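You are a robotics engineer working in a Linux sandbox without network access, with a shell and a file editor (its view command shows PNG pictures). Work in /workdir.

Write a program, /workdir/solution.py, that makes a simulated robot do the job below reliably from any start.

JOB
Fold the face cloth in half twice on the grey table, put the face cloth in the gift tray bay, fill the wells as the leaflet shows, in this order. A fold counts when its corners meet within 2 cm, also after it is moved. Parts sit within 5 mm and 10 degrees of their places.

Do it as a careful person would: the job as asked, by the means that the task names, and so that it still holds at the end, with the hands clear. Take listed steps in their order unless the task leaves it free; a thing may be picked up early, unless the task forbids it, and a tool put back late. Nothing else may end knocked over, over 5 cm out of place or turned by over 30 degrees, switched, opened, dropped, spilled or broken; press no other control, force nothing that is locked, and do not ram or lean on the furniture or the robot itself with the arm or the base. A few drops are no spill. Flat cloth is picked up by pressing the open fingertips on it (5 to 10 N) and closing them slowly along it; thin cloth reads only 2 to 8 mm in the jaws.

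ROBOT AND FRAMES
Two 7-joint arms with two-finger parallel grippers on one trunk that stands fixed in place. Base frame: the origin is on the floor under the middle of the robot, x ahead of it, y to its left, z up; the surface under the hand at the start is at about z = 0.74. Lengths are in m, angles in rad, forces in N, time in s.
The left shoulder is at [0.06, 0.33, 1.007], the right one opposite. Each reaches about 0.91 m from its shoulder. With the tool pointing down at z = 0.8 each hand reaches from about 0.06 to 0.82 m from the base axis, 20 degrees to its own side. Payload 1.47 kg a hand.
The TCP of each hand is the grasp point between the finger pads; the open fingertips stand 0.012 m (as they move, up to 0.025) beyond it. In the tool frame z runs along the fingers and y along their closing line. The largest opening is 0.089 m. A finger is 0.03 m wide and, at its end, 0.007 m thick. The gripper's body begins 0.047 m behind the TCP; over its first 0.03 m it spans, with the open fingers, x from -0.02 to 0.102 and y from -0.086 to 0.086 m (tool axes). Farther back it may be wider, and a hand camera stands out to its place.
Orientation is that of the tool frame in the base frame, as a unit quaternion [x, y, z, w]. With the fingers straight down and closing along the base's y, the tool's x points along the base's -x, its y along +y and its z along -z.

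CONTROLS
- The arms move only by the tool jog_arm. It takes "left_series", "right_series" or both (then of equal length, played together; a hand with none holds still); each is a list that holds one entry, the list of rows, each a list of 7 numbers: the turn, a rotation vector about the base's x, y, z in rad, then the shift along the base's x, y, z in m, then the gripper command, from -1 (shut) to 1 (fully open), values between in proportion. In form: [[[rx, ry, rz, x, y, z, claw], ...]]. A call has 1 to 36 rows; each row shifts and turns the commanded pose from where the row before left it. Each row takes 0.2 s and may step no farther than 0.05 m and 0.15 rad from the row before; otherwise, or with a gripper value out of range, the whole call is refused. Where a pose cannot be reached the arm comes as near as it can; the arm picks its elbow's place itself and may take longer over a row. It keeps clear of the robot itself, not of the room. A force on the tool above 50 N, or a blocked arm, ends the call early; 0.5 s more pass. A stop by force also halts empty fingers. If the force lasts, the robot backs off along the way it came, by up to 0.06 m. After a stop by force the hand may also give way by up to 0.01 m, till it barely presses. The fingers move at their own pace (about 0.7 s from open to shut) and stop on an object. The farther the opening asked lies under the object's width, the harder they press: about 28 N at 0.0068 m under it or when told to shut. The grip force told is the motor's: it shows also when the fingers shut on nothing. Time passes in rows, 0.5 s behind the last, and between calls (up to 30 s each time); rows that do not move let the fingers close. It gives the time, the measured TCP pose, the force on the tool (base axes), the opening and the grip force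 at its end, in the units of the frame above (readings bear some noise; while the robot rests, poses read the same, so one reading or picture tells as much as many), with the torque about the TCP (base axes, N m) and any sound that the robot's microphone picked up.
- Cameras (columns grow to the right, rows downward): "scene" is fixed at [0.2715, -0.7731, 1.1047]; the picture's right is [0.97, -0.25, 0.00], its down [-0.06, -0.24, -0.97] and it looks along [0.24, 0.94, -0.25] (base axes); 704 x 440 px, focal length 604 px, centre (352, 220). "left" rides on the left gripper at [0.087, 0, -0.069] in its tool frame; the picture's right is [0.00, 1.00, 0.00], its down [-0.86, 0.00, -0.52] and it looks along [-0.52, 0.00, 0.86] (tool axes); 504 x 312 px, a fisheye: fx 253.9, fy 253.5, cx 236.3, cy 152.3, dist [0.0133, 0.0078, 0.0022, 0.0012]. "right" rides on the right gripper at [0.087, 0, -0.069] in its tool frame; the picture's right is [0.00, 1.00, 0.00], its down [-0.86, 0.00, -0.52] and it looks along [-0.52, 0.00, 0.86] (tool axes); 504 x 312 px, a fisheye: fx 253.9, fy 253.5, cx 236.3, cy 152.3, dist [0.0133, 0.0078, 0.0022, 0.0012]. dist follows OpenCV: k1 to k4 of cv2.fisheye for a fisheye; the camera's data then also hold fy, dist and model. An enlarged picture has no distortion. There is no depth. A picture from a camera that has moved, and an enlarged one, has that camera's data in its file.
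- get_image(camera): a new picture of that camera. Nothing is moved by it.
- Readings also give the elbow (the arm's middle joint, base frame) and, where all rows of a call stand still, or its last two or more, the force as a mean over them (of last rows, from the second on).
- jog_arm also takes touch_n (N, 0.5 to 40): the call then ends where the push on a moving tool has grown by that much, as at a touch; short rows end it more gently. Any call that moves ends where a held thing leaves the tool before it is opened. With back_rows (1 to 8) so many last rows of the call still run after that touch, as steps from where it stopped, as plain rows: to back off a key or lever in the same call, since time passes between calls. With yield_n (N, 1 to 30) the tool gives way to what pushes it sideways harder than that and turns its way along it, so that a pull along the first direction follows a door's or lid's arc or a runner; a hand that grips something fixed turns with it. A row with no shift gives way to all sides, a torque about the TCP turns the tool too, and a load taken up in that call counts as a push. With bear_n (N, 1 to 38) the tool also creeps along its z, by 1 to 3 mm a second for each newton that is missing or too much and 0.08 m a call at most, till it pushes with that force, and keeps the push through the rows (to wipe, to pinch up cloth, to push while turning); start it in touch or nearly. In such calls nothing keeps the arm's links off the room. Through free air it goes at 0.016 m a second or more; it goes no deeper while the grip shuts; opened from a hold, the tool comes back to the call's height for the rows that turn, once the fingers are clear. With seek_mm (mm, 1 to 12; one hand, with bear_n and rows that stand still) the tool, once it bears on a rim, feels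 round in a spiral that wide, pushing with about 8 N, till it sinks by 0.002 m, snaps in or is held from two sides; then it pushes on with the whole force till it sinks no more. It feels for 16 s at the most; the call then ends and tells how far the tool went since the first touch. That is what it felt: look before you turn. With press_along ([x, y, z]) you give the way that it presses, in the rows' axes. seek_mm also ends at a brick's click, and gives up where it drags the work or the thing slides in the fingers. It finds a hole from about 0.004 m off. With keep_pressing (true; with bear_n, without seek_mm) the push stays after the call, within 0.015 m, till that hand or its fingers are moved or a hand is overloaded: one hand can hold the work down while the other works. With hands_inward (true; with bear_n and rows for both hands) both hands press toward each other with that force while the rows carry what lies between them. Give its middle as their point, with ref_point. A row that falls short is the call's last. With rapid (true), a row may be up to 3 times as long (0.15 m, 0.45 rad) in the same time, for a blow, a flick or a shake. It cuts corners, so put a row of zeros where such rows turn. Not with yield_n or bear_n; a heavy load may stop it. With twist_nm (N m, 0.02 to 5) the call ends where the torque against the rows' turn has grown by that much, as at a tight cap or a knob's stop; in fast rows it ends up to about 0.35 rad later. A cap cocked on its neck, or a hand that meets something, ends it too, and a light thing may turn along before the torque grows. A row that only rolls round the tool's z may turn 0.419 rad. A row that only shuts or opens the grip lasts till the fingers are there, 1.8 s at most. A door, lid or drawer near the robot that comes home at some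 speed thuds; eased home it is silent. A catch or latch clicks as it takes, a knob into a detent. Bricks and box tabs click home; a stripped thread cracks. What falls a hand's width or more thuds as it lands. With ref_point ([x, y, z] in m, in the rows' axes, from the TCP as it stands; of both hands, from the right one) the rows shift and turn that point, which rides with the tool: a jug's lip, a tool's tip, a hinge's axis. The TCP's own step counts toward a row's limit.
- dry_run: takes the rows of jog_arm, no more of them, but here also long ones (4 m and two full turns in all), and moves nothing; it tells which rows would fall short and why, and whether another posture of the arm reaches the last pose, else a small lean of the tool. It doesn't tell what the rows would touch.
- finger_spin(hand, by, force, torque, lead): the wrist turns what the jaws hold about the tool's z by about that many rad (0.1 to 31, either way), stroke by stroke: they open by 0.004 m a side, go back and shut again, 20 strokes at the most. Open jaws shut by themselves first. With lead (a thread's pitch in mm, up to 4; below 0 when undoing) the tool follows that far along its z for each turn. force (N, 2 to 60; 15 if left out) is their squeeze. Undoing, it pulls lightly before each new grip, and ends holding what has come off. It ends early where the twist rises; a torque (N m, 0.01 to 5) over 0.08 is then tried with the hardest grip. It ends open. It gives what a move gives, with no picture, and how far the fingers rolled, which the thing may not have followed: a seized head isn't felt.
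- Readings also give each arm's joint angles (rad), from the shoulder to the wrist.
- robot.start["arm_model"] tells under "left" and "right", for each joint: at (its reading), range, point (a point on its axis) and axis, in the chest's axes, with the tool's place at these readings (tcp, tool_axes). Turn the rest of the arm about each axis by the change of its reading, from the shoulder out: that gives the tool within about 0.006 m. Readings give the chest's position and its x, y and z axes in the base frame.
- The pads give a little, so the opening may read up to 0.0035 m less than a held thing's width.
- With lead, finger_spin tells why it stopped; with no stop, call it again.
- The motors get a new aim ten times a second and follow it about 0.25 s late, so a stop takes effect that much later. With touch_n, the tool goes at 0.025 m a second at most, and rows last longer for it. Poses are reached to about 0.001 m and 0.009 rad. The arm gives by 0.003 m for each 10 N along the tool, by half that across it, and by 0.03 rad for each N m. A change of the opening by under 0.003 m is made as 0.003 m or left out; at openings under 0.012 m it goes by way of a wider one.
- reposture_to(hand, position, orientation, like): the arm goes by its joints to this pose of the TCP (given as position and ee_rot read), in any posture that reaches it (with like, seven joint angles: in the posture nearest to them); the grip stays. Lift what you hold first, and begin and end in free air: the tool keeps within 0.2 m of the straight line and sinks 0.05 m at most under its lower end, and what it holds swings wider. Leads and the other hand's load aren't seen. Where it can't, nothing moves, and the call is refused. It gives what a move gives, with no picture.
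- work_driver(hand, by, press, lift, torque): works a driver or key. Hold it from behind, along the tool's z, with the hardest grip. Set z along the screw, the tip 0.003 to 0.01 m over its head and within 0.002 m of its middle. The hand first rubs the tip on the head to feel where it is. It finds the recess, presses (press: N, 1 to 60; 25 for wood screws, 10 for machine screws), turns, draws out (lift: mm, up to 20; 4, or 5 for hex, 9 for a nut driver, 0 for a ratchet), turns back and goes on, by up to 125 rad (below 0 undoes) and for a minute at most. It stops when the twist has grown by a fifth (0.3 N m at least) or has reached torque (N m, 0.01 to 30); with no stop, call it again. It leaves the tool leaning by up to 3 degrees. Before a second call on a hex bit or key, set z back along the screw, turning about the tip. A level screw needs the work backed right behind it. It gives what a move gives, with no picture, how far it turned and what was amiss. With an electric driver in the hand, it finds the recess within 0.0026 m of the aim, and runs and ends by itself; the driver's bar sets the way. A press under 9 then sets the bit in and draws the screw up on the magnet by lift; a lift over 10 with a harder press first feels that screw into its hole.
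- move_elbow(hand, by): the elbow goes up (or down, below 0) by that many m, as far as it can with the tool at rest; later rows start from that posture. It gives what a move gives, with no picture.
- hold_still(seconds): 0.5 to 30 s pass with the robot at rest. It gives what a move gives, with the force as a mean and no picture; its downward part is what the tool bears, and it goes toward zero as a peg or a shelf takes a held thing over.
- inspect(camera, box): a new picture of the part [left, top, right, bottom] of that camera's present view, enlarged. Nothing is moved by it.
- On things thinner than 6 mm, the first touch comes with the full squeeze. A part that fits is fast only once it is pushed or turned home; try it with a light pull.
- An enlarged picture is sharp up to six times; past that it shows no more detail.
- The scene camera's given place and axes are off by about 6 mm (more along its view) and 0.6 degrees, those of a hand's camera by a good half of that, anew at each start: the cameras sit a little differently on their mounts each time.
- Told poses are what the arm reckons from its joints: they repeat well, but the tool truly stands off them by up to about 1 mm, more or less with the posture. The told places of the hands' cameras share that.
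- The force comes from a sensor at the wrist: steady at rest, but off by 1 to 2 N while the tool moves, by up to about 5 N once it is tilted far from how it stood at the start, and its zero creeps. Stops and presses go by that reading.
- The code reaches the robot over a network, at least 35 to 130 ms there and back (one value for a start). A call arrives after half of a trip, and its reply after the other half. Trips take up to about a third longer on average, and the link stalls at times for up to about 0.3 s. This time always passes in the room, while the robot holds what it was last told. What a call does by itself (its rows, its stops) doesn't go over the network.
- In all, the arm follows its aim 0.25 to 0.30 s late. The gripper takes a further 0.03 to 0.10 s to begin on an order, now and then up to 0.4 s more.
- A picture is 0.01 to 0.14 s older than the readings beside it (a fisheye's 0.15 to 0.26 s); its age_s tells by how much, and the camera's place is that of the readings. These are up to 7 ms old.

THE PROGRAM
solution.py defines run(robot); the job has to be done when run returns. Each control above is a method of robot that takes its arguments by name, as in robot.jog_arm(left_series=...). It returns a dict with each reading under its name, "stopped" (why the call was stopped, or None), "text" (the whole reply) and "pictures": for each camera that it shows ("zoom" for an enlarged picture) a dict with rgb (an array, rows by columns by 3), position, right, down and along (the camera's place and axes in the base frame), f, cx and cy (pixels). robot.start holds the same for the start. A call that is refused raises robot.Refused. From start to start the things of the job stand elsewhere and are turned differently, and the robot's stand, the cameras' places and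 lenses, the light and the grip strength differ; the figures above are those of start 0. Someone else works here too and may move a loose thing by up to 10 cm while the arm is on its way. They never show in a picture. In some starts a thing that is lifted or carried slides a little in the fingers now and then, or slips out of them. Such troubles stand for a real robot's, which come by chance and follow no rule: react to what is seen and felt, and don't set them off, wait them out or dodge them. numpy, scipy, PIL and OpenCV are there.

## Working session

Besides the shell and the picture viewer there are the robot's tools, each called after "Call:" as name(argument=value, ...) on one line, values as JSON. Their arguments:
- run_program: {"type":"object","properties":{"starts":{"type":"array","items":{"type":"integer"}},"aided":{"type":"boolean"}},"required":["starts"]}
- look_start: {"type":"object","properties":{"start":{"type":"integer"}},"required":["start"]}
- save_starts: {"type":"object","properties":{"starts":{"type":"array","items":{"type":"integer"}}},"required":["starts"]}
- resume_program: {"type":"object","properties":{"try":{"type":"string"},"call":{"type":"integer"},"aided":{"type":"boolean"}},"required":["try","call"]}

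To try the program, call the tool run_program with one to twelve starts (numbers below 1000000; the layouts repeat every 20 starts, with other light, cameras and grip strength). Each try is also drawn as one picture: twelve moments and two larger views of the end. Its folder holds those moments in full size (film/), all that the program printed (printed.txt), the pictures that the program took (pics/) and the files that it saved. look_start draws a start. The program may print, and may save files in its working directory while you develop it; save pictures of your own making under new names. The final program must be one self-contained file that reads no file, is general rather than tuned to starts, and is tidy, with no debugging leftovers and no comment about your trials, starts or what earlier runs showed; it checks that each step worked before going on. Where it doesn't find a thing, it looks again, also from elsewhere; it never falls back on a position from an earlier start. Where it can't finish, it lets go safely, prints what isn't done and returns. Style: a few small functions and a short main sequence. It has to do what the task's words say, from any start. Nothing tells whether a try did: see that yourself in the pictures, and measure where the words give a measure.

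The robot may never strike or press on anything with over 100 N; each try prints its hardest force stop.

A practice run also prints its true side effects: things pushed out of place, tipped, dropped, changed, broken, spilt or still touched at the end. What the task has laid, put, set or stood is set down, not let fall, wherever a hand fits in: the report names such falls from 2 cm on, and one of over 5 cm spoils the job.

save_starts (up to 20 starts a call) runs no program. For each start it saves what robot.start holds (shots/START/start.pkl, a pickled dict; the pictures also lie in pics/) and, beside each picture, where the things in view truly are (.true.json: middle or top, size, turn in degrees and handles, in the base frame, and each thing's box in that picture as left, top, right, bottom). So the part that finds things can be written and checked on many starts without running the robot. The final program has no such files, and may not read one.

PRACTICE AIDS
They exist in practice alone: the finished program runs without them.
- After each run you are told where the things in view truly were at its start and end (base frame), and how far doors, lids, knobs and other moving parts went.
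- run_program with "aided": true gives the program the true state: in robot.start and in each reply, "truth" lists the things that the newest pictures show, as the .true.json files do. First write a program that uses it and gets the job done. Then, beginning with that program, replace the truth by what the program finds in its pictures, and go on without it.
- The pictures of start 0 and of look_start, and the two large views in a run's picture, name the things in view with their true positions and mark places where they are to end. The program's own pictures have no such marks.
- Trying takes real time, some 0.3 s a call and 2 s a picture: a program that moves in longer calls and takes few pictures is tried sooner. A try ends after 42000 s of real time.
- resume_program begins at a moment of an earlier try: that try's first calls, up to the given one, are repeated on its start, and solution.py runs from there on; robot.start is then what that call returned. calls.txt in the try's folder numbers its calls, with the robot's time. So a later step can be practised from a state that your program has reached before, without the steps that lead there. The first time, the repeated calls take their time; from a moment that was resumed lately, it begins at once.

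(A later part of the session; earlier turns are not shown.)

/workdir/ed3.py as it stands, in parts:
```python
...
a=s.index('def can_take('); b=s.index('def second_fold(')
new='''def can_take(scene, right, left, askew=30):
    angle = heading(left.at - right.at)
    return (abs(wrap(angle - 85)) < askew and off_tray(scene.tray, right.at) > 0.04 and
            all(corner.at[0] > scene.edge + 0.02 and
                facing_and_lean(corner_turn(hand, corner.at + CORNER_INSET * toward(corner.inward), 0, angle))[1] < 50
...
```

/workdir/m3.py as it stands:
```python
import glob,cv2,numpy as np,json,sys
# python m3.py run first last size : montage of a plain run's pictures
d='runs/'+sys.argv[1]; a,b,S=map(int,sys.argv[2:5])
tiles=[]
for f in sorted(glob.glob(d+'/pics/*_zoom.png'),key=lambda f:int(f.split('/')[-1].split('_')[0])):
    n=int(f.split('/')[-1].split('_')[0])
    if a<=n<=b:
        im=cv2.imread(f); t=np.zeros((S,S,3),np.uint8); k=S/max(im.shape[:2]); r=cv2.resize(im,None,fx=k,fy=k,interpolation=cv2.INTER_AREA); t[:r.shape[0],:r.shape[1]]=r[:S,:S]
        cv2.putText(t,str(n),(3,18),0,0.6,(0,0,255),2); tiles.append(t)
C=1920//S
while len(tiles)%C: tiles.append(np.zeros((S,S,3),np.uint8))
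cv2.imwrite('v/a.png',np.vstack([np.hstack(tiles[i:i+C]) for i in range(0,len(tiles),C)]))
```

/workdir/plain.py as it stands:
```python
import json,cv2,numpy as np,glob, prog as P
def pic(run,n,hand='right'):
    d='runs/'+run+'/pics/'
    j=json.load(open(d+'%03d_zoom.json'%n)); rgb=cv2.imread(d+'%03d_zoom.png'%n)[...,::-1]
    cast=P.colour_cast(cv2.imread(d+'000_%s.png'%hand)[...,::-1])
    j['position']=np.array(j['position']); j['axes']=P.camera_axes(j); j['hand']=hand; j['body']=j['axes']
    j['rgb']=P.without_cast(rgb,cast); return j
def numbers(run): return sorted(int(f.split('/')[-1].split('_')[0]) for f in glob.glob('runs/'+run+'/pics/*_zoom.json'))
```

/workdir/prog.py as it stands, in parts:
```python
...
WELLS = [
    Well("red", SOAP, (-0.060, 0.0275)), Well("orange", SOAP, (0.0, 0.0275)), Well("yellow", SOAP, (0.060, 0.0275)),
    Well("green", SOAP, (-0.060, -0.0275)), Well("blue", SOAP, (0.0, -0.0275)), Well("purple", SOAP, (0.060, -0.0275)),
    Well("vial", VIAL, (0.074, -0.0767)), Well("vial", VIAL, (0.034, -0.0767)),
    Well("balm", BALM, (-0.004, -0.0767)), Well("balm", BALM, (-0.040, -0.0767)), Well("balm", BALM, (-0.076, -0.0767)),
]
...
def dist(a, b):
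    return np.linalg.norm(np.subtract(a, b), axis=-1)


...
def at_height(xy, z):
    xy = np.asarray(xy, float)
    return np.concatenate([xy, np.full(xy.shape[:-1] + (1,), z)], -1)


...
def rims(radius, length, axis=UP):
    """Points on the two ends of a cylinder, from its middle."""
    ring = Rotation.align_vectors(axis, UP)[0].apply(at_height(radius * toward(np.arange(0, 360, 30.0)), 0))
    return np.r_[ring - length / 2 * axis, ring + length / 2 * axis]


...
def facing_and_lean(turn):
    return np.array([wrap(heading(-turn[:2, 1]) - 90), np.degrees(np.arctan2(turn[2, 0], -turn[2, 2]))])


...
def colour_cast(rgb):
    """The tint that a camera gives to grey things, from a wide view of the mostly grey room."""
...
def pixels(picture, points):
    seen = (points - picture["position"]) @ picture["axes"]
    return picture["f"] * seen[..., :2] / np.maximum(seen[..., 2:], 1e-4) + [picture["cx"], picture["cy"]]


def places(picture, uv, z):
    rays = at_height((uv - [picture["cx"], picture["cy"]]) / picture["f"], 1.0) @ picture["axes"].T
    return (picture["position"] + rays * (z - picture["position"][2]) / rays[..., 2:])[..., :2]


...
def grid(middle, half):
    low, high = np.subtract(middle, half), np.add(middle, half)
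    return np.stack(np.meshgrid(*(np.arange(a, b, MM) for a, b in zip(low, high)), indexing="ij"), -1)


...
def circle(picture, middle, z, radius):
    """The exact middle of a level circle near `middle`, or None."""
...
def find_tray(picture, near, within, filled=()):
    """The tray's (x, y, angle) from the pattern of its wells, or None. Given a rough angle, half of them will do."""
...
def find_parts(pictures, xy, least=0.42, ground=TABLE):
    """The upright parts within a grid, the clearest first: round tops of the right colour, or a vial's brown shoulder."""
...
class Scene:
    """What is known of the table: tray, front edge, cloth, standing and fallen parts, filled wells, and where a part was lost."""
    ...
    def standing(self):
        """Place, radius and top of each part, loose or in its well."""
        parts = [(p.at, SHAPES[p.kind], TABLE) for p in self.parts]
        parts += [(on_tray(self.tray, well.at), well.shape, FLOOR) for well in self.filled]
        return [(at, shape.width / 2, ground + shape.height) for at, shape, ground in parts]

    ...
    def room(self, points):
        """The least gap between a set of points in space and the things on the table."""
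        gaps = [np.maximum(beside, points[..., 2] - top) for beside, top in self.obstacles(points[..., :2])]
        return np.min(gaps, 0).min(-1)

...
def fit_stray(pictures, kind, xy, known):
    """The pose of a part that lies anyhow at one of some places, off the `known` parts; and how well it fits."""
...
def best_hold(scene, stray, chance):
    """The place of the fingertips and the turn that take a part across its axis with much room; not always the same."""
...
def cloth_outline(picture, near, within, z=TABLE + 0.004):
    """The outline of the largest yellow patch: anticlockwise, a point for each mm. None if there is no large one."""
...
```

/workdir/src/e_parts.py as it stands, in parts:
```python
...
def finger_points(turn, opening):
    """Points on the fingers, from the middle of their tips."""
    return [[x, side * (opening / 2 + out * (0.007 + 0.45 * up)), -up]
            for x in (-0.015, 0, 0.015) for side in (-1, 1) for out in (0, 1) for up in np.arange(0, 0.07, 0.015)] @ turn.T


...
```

View /workdir/v/a.png

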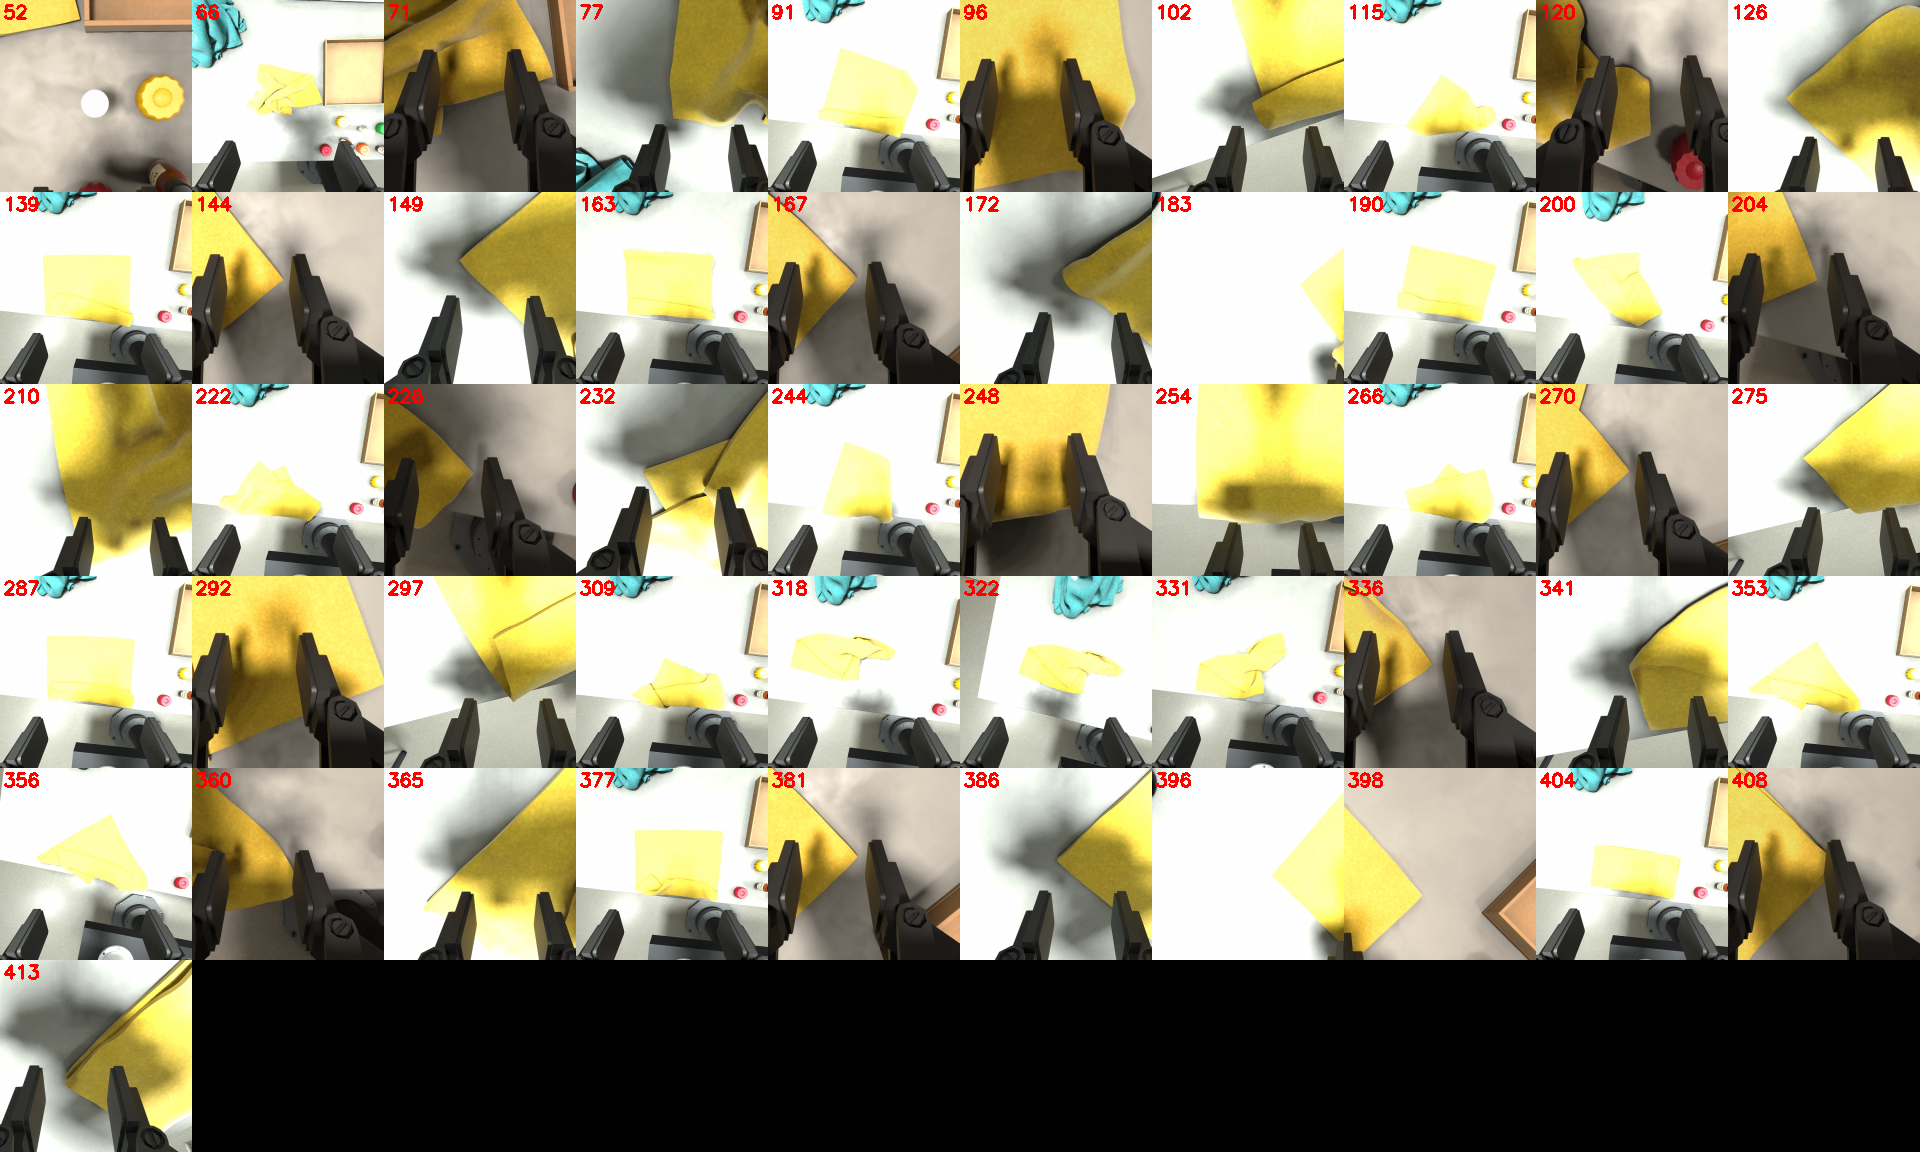

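```bash
cd /workdir && nproc && uptime && for d in runs/048_*; do echo $d $(stat -c %y $d/pics/000_scene.png | cut -c12-19) $(stat -c %y $(ls -t $d/pics/*.png | head -1) | cut -c12-19) $(stat -c %y $d/film.png | cut -c12-19); done; cat > t71.py <<'E'
from plain import *
import sys
run='048_start258'; tiles=[]
print('cast',P.colour_cast(cv2.imread('runs/'+run+'/pics/000_left.png')[...,::-1]))
for n in (66,91,139,183,287,396,404,77):
    p=pic(run,n,'left'); raw=cv2.imread('runs/%s/pics/%03d_zoom.png'%(run,n))
    c=P.places(p,np.array(raw.shape[1::-1])/2,P.TABLE)
    o=P.cloth_outline(p,c,0.27 if n not in(183,396,77) else 0.1,P.TABLE+0.01)
    h,w=raw.shape[:2]; print(n,raw[h//2,w//2][::-1],p['rgb'][h//2,w//2].round(),raw[int(h*.4),w//2][::-1],p['rgb'][int(h*.4),w//2].round(),'table',raw[h//2,20][::-1],p['rgb'][h//2,20].round())
    if o is not None: cv2.polylines(raw,[P.pixels(p,P.at_height(o,P.TABLE+0.01)).astype(np.int32)],True,(0,0,255),2)
    tiles.append(cv2.resize(raw,(480,480)))
cv2.imwrite('v/b.png',np.vstack([np.hstack(tiles[:4]),np.hstack(tiles[4:])]))
E
python t71.py; python m3.py 048_start259 250 760 160
```

```text
2
 18:06:41 up  5:12,  0 users,  load average: 0.07, 0.02, 0.00
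runs/048_start252 00:00:00 00:00:00 00:00:00
runs/048_start253 00:00:00 00:00:00 00:00:00
runs/048_start255 00:00:00 00:00:00 00:00:00
runs/048_start256 00:00:00 00:00:00 00:00:00
runs/048_start257 00:00:00 00:00:00 00:00:00
runs/048_start258 00:00:00 00:00:00 00:00:00
runs/048_start259 00:00:00 00:00:00 00:00:00
runs/048_start260 00:00:00 00:00:00 00:00:00
runs/048_start261 00:00:00 00:00:00 00:00:00
runs/048_start264 00:00:00 00:00:00 00:00:00
runs/048_start270 00:00:00 00:00:00 00:00:00
runs/048_start274 00:00:00 00:00:00 00:00:00
cast [1.0140845 1.025932  0.9596978]
66 [254 242 115] [248. 235. 126.] [255 255 163] [251. 251. 169.] table [255 253 254] [265. 265. 265.]
91 [255 255 165] [251. 251. 173.] [255 255 181] [251. 251. 189.] table [254 255 255] [265. 265. 265.]
139 [253 253 150] [251. 251. 159.] [253 253 161] [251. 251. 173.] table [253 252 253] [264. 264. 264.]
183 [252 252 254] [265. 265. 265.] [253 255 253] [265. 265. 265.] table [254 253 255] [265. 265. 265.]
287 [253 254 164] [251. 251. 171.] [255 255 191] [251. 251. 197.] table [255 255 255] [265. 265. 265.]
396 [255 255 255] [265. 265. 265.] [254 252 254] [265. 265. 265.] table [255 255 254] [265. 265. 265.]
404 [253 253 166] [251. 251. 173.] [254 255 255] [265. 265. 265.] table [253 253 252] [264. 264. 264.]
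77 [142 123  43] [138. 120.  46.] [150 131  41] [147. 127.  41.] table [218 225 215] [215. 219. 224.]
```

View /workdir/v/b.png

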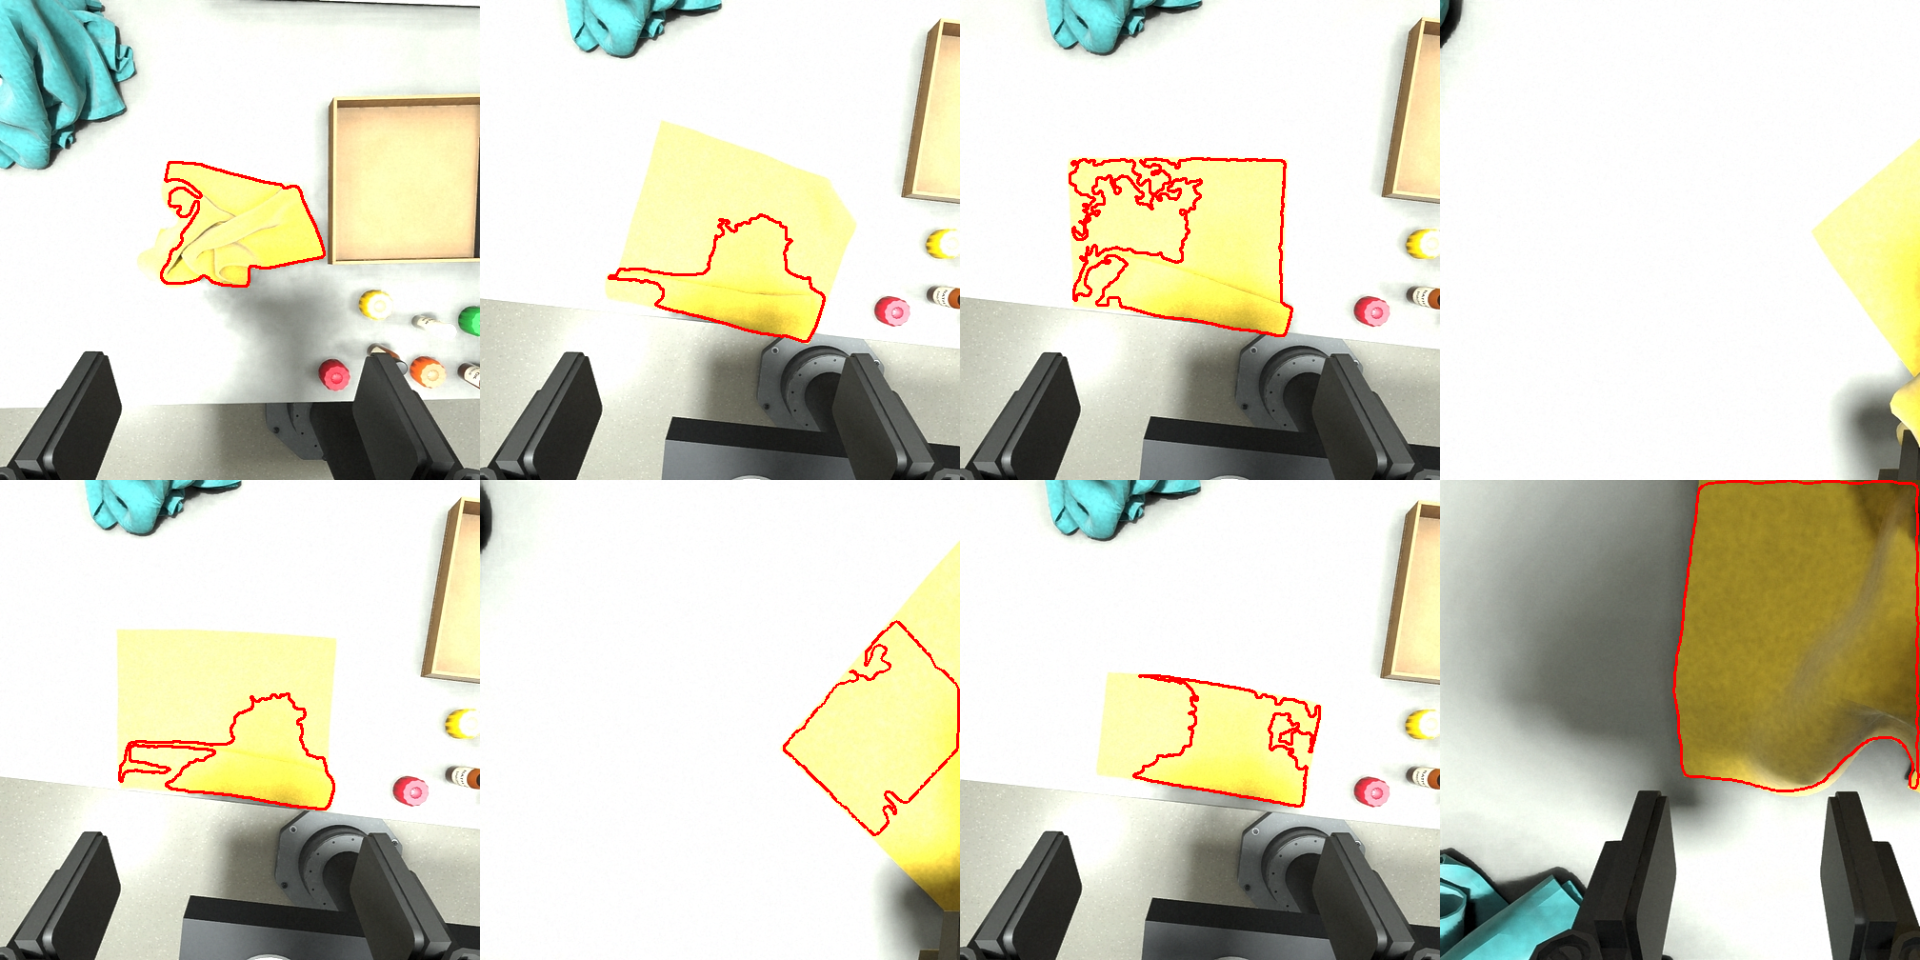

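View /workdir/v/a.png

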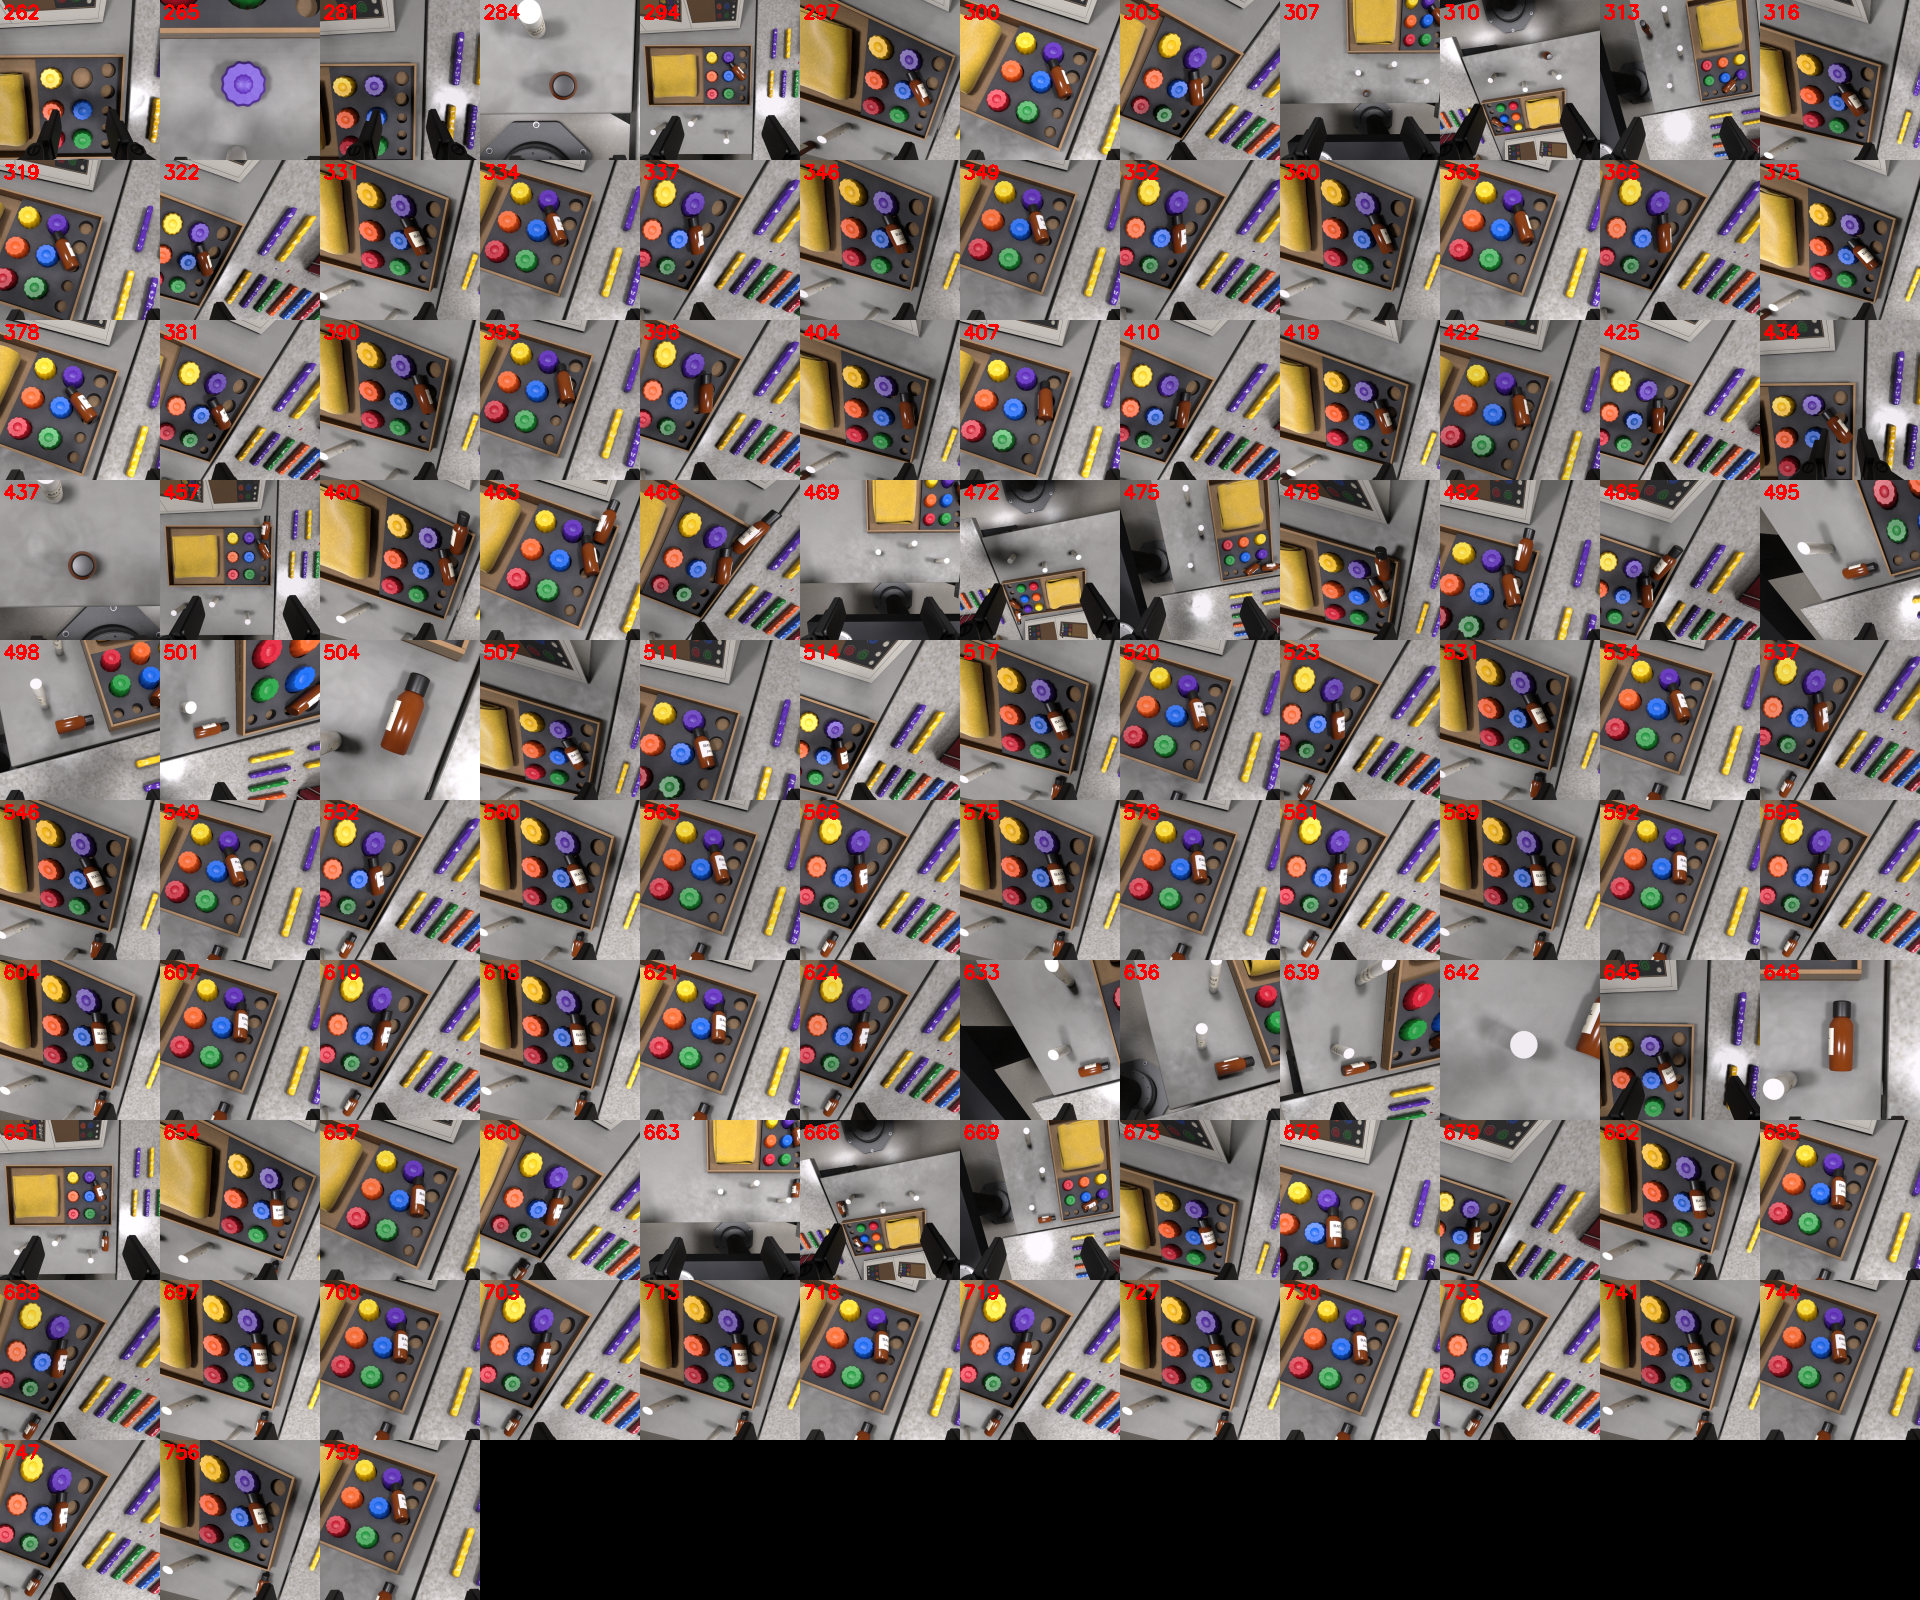

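```bash
cd /workdir && sed -n 23,200p dev.py; awk 'NR>=255 && NR<=335 {printf "%s:%s:%s  ", $1,$2,substr($4,1,4)}' runs/048_start259/calls.txt
```

```text
    if isinstance(x,np.ndarray): return str(np.round(x,4)) if x.size<13 else 'arr'
    if isinstance(x,(tuple,list)): return '('+','.join(fmt(y) for y in x[:12])+')'
    if isinstance(x,float): return '%.4f'%x
    if isinstance(x,dict): return 'dict'
    return str(x) if isinstance(x,(str,int,bool,np.bool_,type(None))) else '.'
def trace(P,spy,names,args=True):
    for n in names.split():
        def w(f,n=n):
            @functools.wraps(f)
            def g(*a,**k):
                r=f(*a,**k); log('%d t=%.1f'%(spy.n,spy.t),n,fmt([x for x in a if fmt(x) not in('.','dict')]) if args else '','->',fmt(r)); return r
            return g
        setattr(P,n,w(getattr(P,n)))
def keep_pictures(P,spy):
    f=P.Arms.picture
    def g(self,hand,point,radius):
        p=f(self,hand,point,radius); q=dict(p,rgb=np.clip(p['rgb'],0,400).astype(np.float16),point=np.array(point))
        pickle.dump((q,spy.truth,{k:v for k,v in self.now.items() if k not in('pictures','truth','text')}),open('pic_%03d.pkl'%spy.n,'wb')); return p
    P.Arms.picture=g
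def cloth_truth(spy):
    t=spy.true('face cloth'); return np.array(t[0]['own_corners']) if t else None
def cstr(spy,O):
    c=cloth_truth(spy)
    if c is None: return 'none'
    c=np.rint((c-[*O,.74])*1000).astype(int); t=spy.true('face cloth')[0]
    d=c[:,None]-c[None]; sp=np.linalg.norm(d[...,:2],axis=2).max()
    if sp<90:
        m=np.rint(c[:,:2].mean(0)).astype(int)
        return 'at %d,%d: '%tuple(m)+' '.join('%d,%d,%d'%tuple(q-[*m,0]) for q in c)+' SPREAD %d/%d open %.2f top %d'%(sp,np.linalg.norm(d,axis=2).max(),t['lies_open'],(t['top_z']-.74)*1000)
    return ' '.join('%d,%d,%d'%tuple(q) for q in c)+' open %.2f top %d'%(t['lies_open'],(t['top_z']-.74)*1000)
def watch_cloth(P,spy):
    """truth of the corners at each picture, and a scene picture after each move with cloth in a hand"""
    import cv2
    O=np.array([t for t in spy.start['truth'] if t['name']=='grey table'][0]['top'][:2]); spy.O=O; spy.on=False; spy.both=False
    f=P.Arms.picture
    def g(self,hand,point,radius):
        p=f(self,hand,point,radius)
        if spy.on: log('   pic',spy.n,hand,cstr(spy,O))
        return p
    P.Arms.picture=g
    m=P.Arms.move
    def h(self,ways,*a,**k):
        r=m(self,ways,*a,**k)
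        if spy.on and any(self.asked[x]==0 for x in ways) and (len(ways)==1 or spy.both):
            w=' '.join('%s w%.1f tip%s'%(x[0],self.width(x)*1000,np.rint((self.pose(x)[0]+self.pose(x)[1][:,2]*.0245-[*O,.74])*1000).astype(int)) for x in ways)
            zoom(P,spy,self.pose(list(ways)[0])[0])
            log('   mv',spy.n,'t%.1f'%spy.t,w,'|',cstr(spy,O),'STOP' if r else '')
        return r
    P.Arms.move=h
def watch_parts(P,spy):
    """true place of the held part against the program's idea, just before it goes in"""
    f=P.insert
    def g(arms,shape,foot,xy,turn):
        spy.get_image(camera='right'); b=P.foot_place(arms,foot)
        c=[t for t in spy.truth if any(k in t['name'] for k in('guest','vial','balm'))]
        if c:
            t=min(c,key=lambda t:np.linalg.norm(np.array(t['centre'])-b-[0,0,.02]))
            held='%s w%.1f %s tilt %d'%(kind_of(t['name']),arms.width('right')*1000,np.round((np.array(t['centre'])-[0,0,t['size'][2]/2]-b)*1000,1),t['tilt'])
        else: held='?'
        if spy.miss: xy=xy+spy.miss(); held+=' MISS'
        t0=spy.t; r=f(arms,shape,foot,xy,turn); log('   %d'%spy.n,held,'insert %s took %.1f foot z %.1f'%(r,spy.t-t0,(P.foot_place(arms,foot)[2]-.744)*1000)); return r
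    spy.miss=None
    P.insert=g

def zoom(P,spy,p,half=0.13):
    import cv2
    c=spy.start['pictures']['scene']; c=dict(c,axes=P.camera_axes(c),position=np.array(c['position']))
    p=np.array([p[0],p[1],(p[2]+.74)/2]); uv=P.pixels(c,p); h=c['f']*half/np.linalg.norm(p-c['position'])
    H,W=c['rgb'].shape[:2]; box=np.clip([uv[0]-h,uv[1]-.75*h,uv[0]+h,uv[1]+.75*h],0,[W,H,W,H])
    try: im=spy.inspect(camera='scene',box=[int(v) for v in box])['pictures']['zoom']['rgb']
    except Exception: im=spy.get_image(camera='scene')['pictures']['scene']['rgb']
    cv2.imwrite('sc_%03d.jpg'%spy.n,im[:,:,::-1])

def kind_of(n): return 'vial' if 'vial' in n else 'balm' if 'balm' in n else n.split()[0] if 'guest' in n else None
def nearest(spy,kind,xy):
    c=[t for t in spy.truth or [] if kind_of(t['name'])==kind]
    return min(c,key=lambda t:np.linalg.norm(np.array(t['centre'][:2])-xy[:2])) if c else None
def sstr(P,spy,s):
    if s is None: return 'None'
    t=nearest(spy,s.kind,s.middle)
    out='%s at %s tilt %d head %d'%(s.kind,np.rint((s.middle-[0,0,.74])*1000).astype(int),np.degrees(np.arccos(np.clip(s.axis[2],-1,1))),P.heading(s.axis))
    return out+(' | true tilt %d yaw %d err %s'%(t['tilt'],t['yaw'],np.rint((s.middle-t['centre'])*1000).astype(int)) if t else ' | no truth')
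def watch_strays(P,spy):
    def wrap(n,show):
        f=getattr(P,n)
        @functools.wraps(f)
        def g(*a,**k):
            n0=spy.n; r=f(*a,**k); log('%d-%d t=%.0f %s'%(n0,spy.n,spy.t,n),show(r,*a)); return r
        setattr(P,n,g)
    def fit(r,sc,kind,near):
        pickle.dump((kind,near,sc.standing()),open('fit_%03d.pkl'%spy.n,'wb')); return '%.2f '%r[1]+sstr(P,spy,r[0])
    wrap('sight_stray',fit)
    wrap('settled',lambda r,*a:sstr(P,spy,r))
    wrap('move_aside',lambda r,sc,s,c,*pl:'%s %s'%(fmt(r),'TURN' if pl else 'free'))
    wrap('grip',lambda r,arms,*a:'%s w%.1f %s'%(fmt(r),arms.width('right')*1000,P.facing_and_lean(arms.pose('right')[1]).round()))
    wrap('tip_over',lambda r,sc,s,f:'facing %d'%f)
    wrap('set_down',lambda r,sc,k,*a:'%s %s %s'%(k,r,fmt(sc.parts[-1].at) if r else ''))
    wrap('tidy_up',lambda r,sc:'filled %d missing %s'%(len(sc.filled),sc.missing()))
    wrap('fill',lambda r,sc,w:'%s %s'%(w.kind,r))
    fo=P.follow
    def follow(scene,shape,foot,way):
        t0=spy.t; r=fo(scene,shape,foot,way); arms=scene.arms; b=P.foot_place(arms,foot)
        if not r:
            log('LOST',spy.n,'h%d'%(shape.height*1000),'after %.1f of %d rows'%(spy.t-t0,len(way)),'at',np.rint((b-[*spy.O,.74])*1000).astype(int),'w%.1f'%(arms.width('right')*1000),str(arms.now['stopped'])[:70])
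            spy.hold_still(seconds=1); spy.get_image(camera='right')
        elif spy.held: spy.get_image(camera='right')
        c=[t for t in spy.truth or [] if kind_of(t['name']) and abs(t['size'][2]-shape.height)<.001]
        if c and (spy.held or not r):
            t=min(c,key=lambda t:np.linalg.norm(np.array(t['centre'])-b-[0,0,shape.height/2])); e=(np.array(t['centre'])-[0,0,shape.height/2]-b)*1000
            if not r or abs(e).max()>2.5 or t['tilt']>2: log('   part',kind_of(t['name']),np.rint(e).astype(int),'tilt',t['tilt'])
        return r
    P.follow=follow; spy.held=False
    P.print=lambda *a:log('PRINT',spy.n,*a)
    init=P.Scene.__init__
    def start(self,arms): spy.scene=self; init(self,arms)
    P.Scene.__init__=start
    f=P.Scene.note_wells
    def note_wells(self):
        b=set(self.filled); f(self); a=set(self.filled); spy.scene=self
        if a!=b: log('%d note_wells lost %s gained %s'%(spy.n,[w.kind for w in b-a],[w.kind for w in a-b]))
    P.Scene.note_wells=note_wells
    r=P.Arms.reposture
    def rp(self,hand,via): log('REPOSTURE',spy.n,hand); r(self,hand,via)
    P.Arms.reposture=rp
def report(P,spy):
    spy.cap=1e9; spy.scene.note_tray()
    tr=[t for t in spy.truth or [] if t['name']=='gift tray']
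    if not tr: return log('no tray in view')
    a=tr[0]['yaw']-90; a=(a+90)%180-90; tray=np.r_[np.array(tr[0]['centre'][:2])-.0715*P.toward(a+90),a]; out=[]
    for w in P.WELLS:
        xy=P.on_tray(tray,w.at); t=nearest(spy,w.kind,xy)
        out.append('%s %s'%(w.kind[:3],'?' if t is None else '%d/%d/%d'%(P.dist(t['centre'][:2],xy)*1000,t['foot_top_z'][0]*1000-744,t['tilt'])+('/y%d'%((t['yaw']-a+15)%30-15) if w.shape is P.SOAP else '')))
    log('END t=%.0f'%spy.t,' '.join(out))
def induce(P,spy,s,soaps=2,tall=3):
    """practice only: let some parts fall on their way"""
    rng=np.random.default_rng(s); todo=set([*rng.choice(6,soaps,False),*6+rng.choice(5,tall,False)]); fill,follow=P.fill,P.follow; on=[False]
    @functools.wraps(fill)
    def f(scene,well):
        i=P.WELLS.index(well); on[0]=i in todo; todo.discard(i)
        try: return fill(scene,well)
        finally: on[0]=False
    def g(scene,shape,foot,way):
        if not on[0]: return follow(scene,shape,foot,way)
        on[0]=False; k=int(rng.integers(2,len(way)+1)); gap=shape.width+.014
        if k>=len(way)-1: way=way+[way[-1]._replace(tcp=way[-1].tcp+P.at_height(rng.normal(0,.005,2),0)),P.Via(),P.Via(opening=gap),P.Via()]
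        else: way=way[:k]+[way[k]._replace(opening=gap),way[k+1]]
        scene.arms.move({'right':way},step=.03); scene.lost=P.foot_place(scene.arms,foot)[:2]; log('DROP',spy.n,k,fmt(P.foot_place(scene.arms,foot))); return False
    P.fill,P.follow=f,g
def resumed(P,spy):
    """Arms for a resumed try"""
    st=dict(spy.hold_still(seconds=.5)); st['pictures']={h:spy.get_image(camera=h)['pictures'][h] for h in('left','right','scene')}; spy.start=st
    return P.Arms(spy)
255:390.2:hold  256:390.3:insp  257:392.1:jog_  258:393.2:hold  259:393.2:insp  260:395.3:jog_  261:396.4:hold  262:396.4:insp  263:398.8:jog_  264:399.9:hold  265:399.9:insp  266:401.8:jog_  267:402.8:hold  268:402.9:insp  269:405.7:jog_  270:406.8:hold  271:406.8:insp  272:409.0:jog_  273:410.1:hold  274:410.1:insp  275:412.9:jog_  276:414.0:hold  277:414.0:insp  278:416.6:jog_  279:417.6:hold  280:417.7:insp  281:419.3:jog_  282:420.3:hold  283:420.4:insp  284:421.9:jog_  285:422.9:jog_  286:425.1:jog_  287:426.9:jog_  288:428.9:jog_  289:430.3:jog_  290:431.3:hold  291:431.4:insp  292:432.8:jog_  293:433.9:hold  294:433.9:insp  295:435.4:jog_  296:436.4:hold  297:436.4:insp  298:438.6:jog_  299:439.6:jog_  300:441.8:jog_  301:443.2:jog_  302:445.2:jog_  303:446.9:jog_  304:447.9:hold  305:448.0:insp  306:449.5:jog_  307:450.5:hold  308:450.6:insp  309:452.2:jog_  310:453.3:hold  311:453.3:insp  312:455.0:jog_  313:456.0:jog_  314:458.2:jog_  315:459.6:jog_  316:461.7:jog_  317:462.9:jog_  318:463.9:hold  319:464.0:insp  320:465.8:jog_  321:466.8:hold  322:466.9:insp  323:468.7:jog_  324:469.7:hold  325:469.8:insp  326:471.8:jog_  327:472.9:jog_  328:475.1:jog_  329:476.5:jog_  330:478.3:jog_  331:479.9:jog_  332:481.0:hold  333:481.0:insp  334:482.8:jog_  335:483.9:hold  
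```

```bash
cd /workdir && cat > t72.py <<'E'
from plain import *
import types
np.set_printoptions(suppress=True,precision=4,linewidth=200)
run='048_start259'
sc=P.Scene.__new__(P.Scene); sc.filled=P.WELLS[:6]; sc.fallen=[]; sc.parts=[]; sc.cloth=np.zeros((1,2))
sc.tray=P.find_tray(pic(run,294),np.array([.626,-.059,0]),0.05,sc.filled); print(sc.tray); sc.edge=.339
tiles=[]
for ns in ((316,319,322),(331,334,337),(375,378,381),(404,407,410),(546,549,552),(604,607,610)):
    ps=[pic(run,n) for n in ns]; spot=P.places(ps[1],np.array([ps[1]['cx'],ps[1]['cy']]),P.FOAM)*0+np.array([.66,-.125])
    xy=P.grid(spot,0.06)[::3,::3].reshape(-1,2)
    st,score=P.fit_stray(ps,'vial',xy,sc.standing())
    tips,turn=P.best_hold(sc,st,np.random.default_rng(1))
    print(ns,'mid',st.middle,'axis',st.axis,'score %.2f'%score,'tips',tips,P.facing_and_lean(turn),'room',sc.room(tips+P.finger_points(turn,0.043)), 'room35',sc.room(tips+P.finger_points(turn,0.033)))
    p=ps[1]; raw=cv2.imread('runs/%s/pics/%03d_zoom.png'%(run,ns[1]))
    for q in P.pixels(p,st.middle+P.rims(0.0125,0.068,st.axis)).astype(int): cv2.circle(raw,tuple(q),2,(0,255,0),-1)
    fp=tips+P.finger_points(turn,0.043)
    for q in P.pixels(p,fp[::5]).astype(int): cv2.circle(raw,tuple(q),3,(0,0,255),-1)
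    c=P.pixels(p,st.middle).astype(int); r=int(raw.shape[0]*.25)
    tiles.append(cv2.resize(cv2.getRectSubPix(raw,(2*r,2*r),(float(c[0]),float(c[1]))),(500,500)))
cv2.imwrite('v/b.png',np.vstack([np.hstack(tiles[:3]),np.hstack(tiles[3:])]))
E
python t72.py
```

```text
[ 0.6255 -0.0625  1.    ]
(316, 319, 322) mid [ 0.6221 -0.136   0.7657] axis [-0.6528 -0.6481 -0.3922] score 0.50 tips [ 0.6351 -0.123   0.7581] [44.793  0.   ] room -0.010935622436525572 room35 -0.010935622436525572
(331, 334, 337) mid [ 0.6423 -0.1192  0.7617] axis [ 0.8159  0.5529 -0.1693] score 0.49 tips [ 0.6342 -0.1247  0.7479] [34.1266  0.    ] room -0.01367409470320988 room35 -0.008931998970906926
(375, 378, 381) mid [ 0.6302 -0.1332  0.7674] axis [-0.5346 -0.8374 -0.1138] score 0.53 tips [ 0.6302 -0.1332  0.7519] [57.4472  0.    ] room -0.0041308403543171 room35 -0.0041308403543171
(404, 407, 410) mid [ 0.6563 -0.1347  0.767 ] axis [ 0.9258  0.3628 -0.1066] score 0.68 tips [ 0.647  -0.1383  0.7525] [21.3989  0.    ] room -0.0034738107972217547 room35 -0.0034738107972217547
(546, 549, 552) mid [ 0.6407 -0.1179  0.7626] axis [ 0.8018  0.5732 -0.1689] score 0.50 tips [ 0.6327 -0.1237  0.7487] [35.5589  0.    ] room -0.016097690305771448 room35 -0.011178167234433366
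(604, 607, 610) mid [ 0.6431 -0.1143  0.7664] axis [ 0.9559  0.2936 -0.0102] score 0.46 tips [ 0.6431 -0.1143  0.7509] [17.0739  0.    ] room -0.013245192157177163 room35 -0.01155011198230466
```

View /workdir/v/b.png

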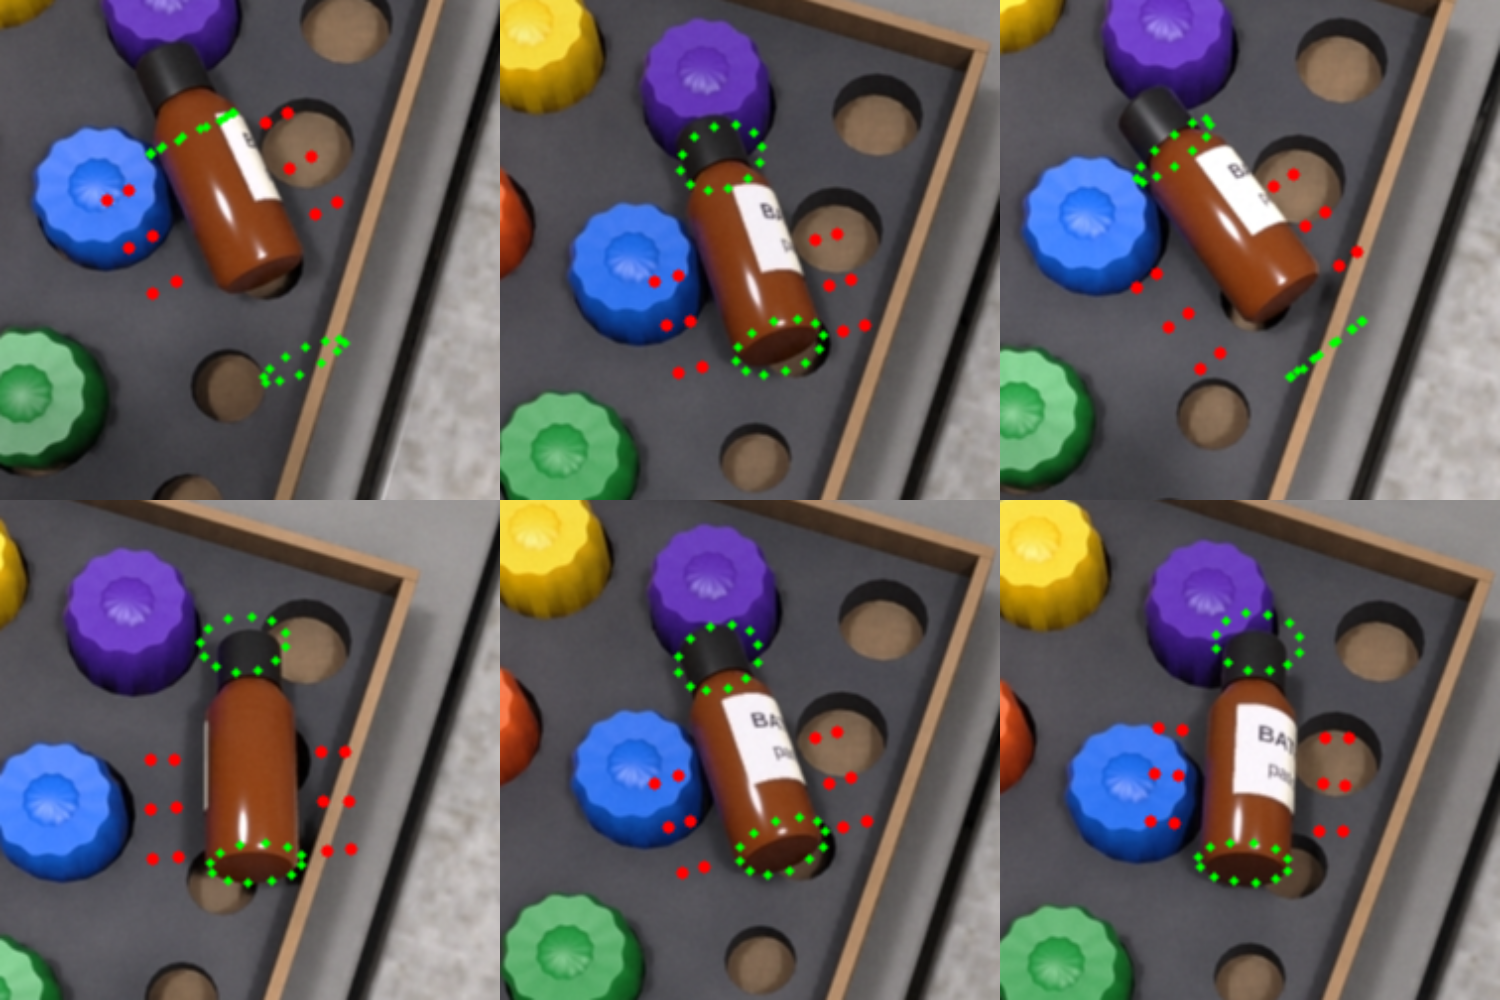

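```bash
cd /workdir && cat > t73.py <<'E'
from plain import *
np.set_printoptions(suppress=True,precision=4,linewidth=200)
run='048_start259'; N=[n for n in numbers(run) if n>=760]
gaps=[(a,b-a) for a,b in zip(N,N[1:]) if b-a>4]; print(gaps)
keep=[n for i,n in enumerate(N) if i+1<len(N) and (N[i+1]-n>4 or P.dist(pic(run,n)['along'],[0,0,-1])<.17 and pic(run,n)['position'][2]<1.01)]
S=192; tiles=[]
for n in keep[:100]:
    t=cv2.resize(cv2.imread('runs/%s/pics/%03d_zoom.png'%(run,n)),(S,S),interpolation=cv2.INTER_AREA); cv2.putText(t,str(n),(3,18),0,0.6,(0,0,255),2); tiles.append(t)
while len(tiles)%10: tiles.append(np.zeros((S,S,3),np.uint8))
cv2.imwrite('v/a.png',np.vstack([np.hstack(tiles[i:i+10]) for i in range(0,len(tiles),10)]))
ps=[pic(run,n) for n in (495,498,501)]
for g in (P.TABLE,P.FOAM): print(g,P.find_parts(ps,P.grid((.46,-.15),.11),ground=g))
print(P.find_parts([pic(run,504)],P.grid((.46,-.16),.045),0.3))
E
python t73.py
```

```text
[(762, 9), (777, 9), (792, 9), (816, 8), (830, 8), (863, 9), (878, 9), (893, 9), (908, 8), (922, 8), (936, 9), (981, 8), (995, 9), (1010, 9), (1025, 8), (1039, 8), (1054, 8), (1068, 8), (1082, 8), (1124, 8), (1138, 8), (1152, 8), (1166, 9), (1181, 8), (1195, 8), (1209, 8), (1223, 9), (1265, 8), (1279, 8), (1293, 9), (1308, 8), (1322, 8), (1336, 8), (1350, 8), (1365, 8), (1406, 9), (1421, 8), (1435, 9), (1450, 8), (1464, 8), (1478, 9), (1493, 9), (1508, 9), (1550, 8), (1564, 8), (1578, 8), (1593, 9), (1608, 8), (1622, 8), (1636, 8), (1650, 10), (1718, 15), (1736, 15), (1754, 16), (1815, 10), (1840, 15)]
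0.74 [Part(kind='vial', at=array([ 0.46 , -0.137]), lobe=None), Part(kind='balm', at=array([ 0.424, -0.08 ]), lobe=None)]
0.756 []
[Part(kind='orange', at=array([ 0.45 , -0.137]), lobe=None)]
```

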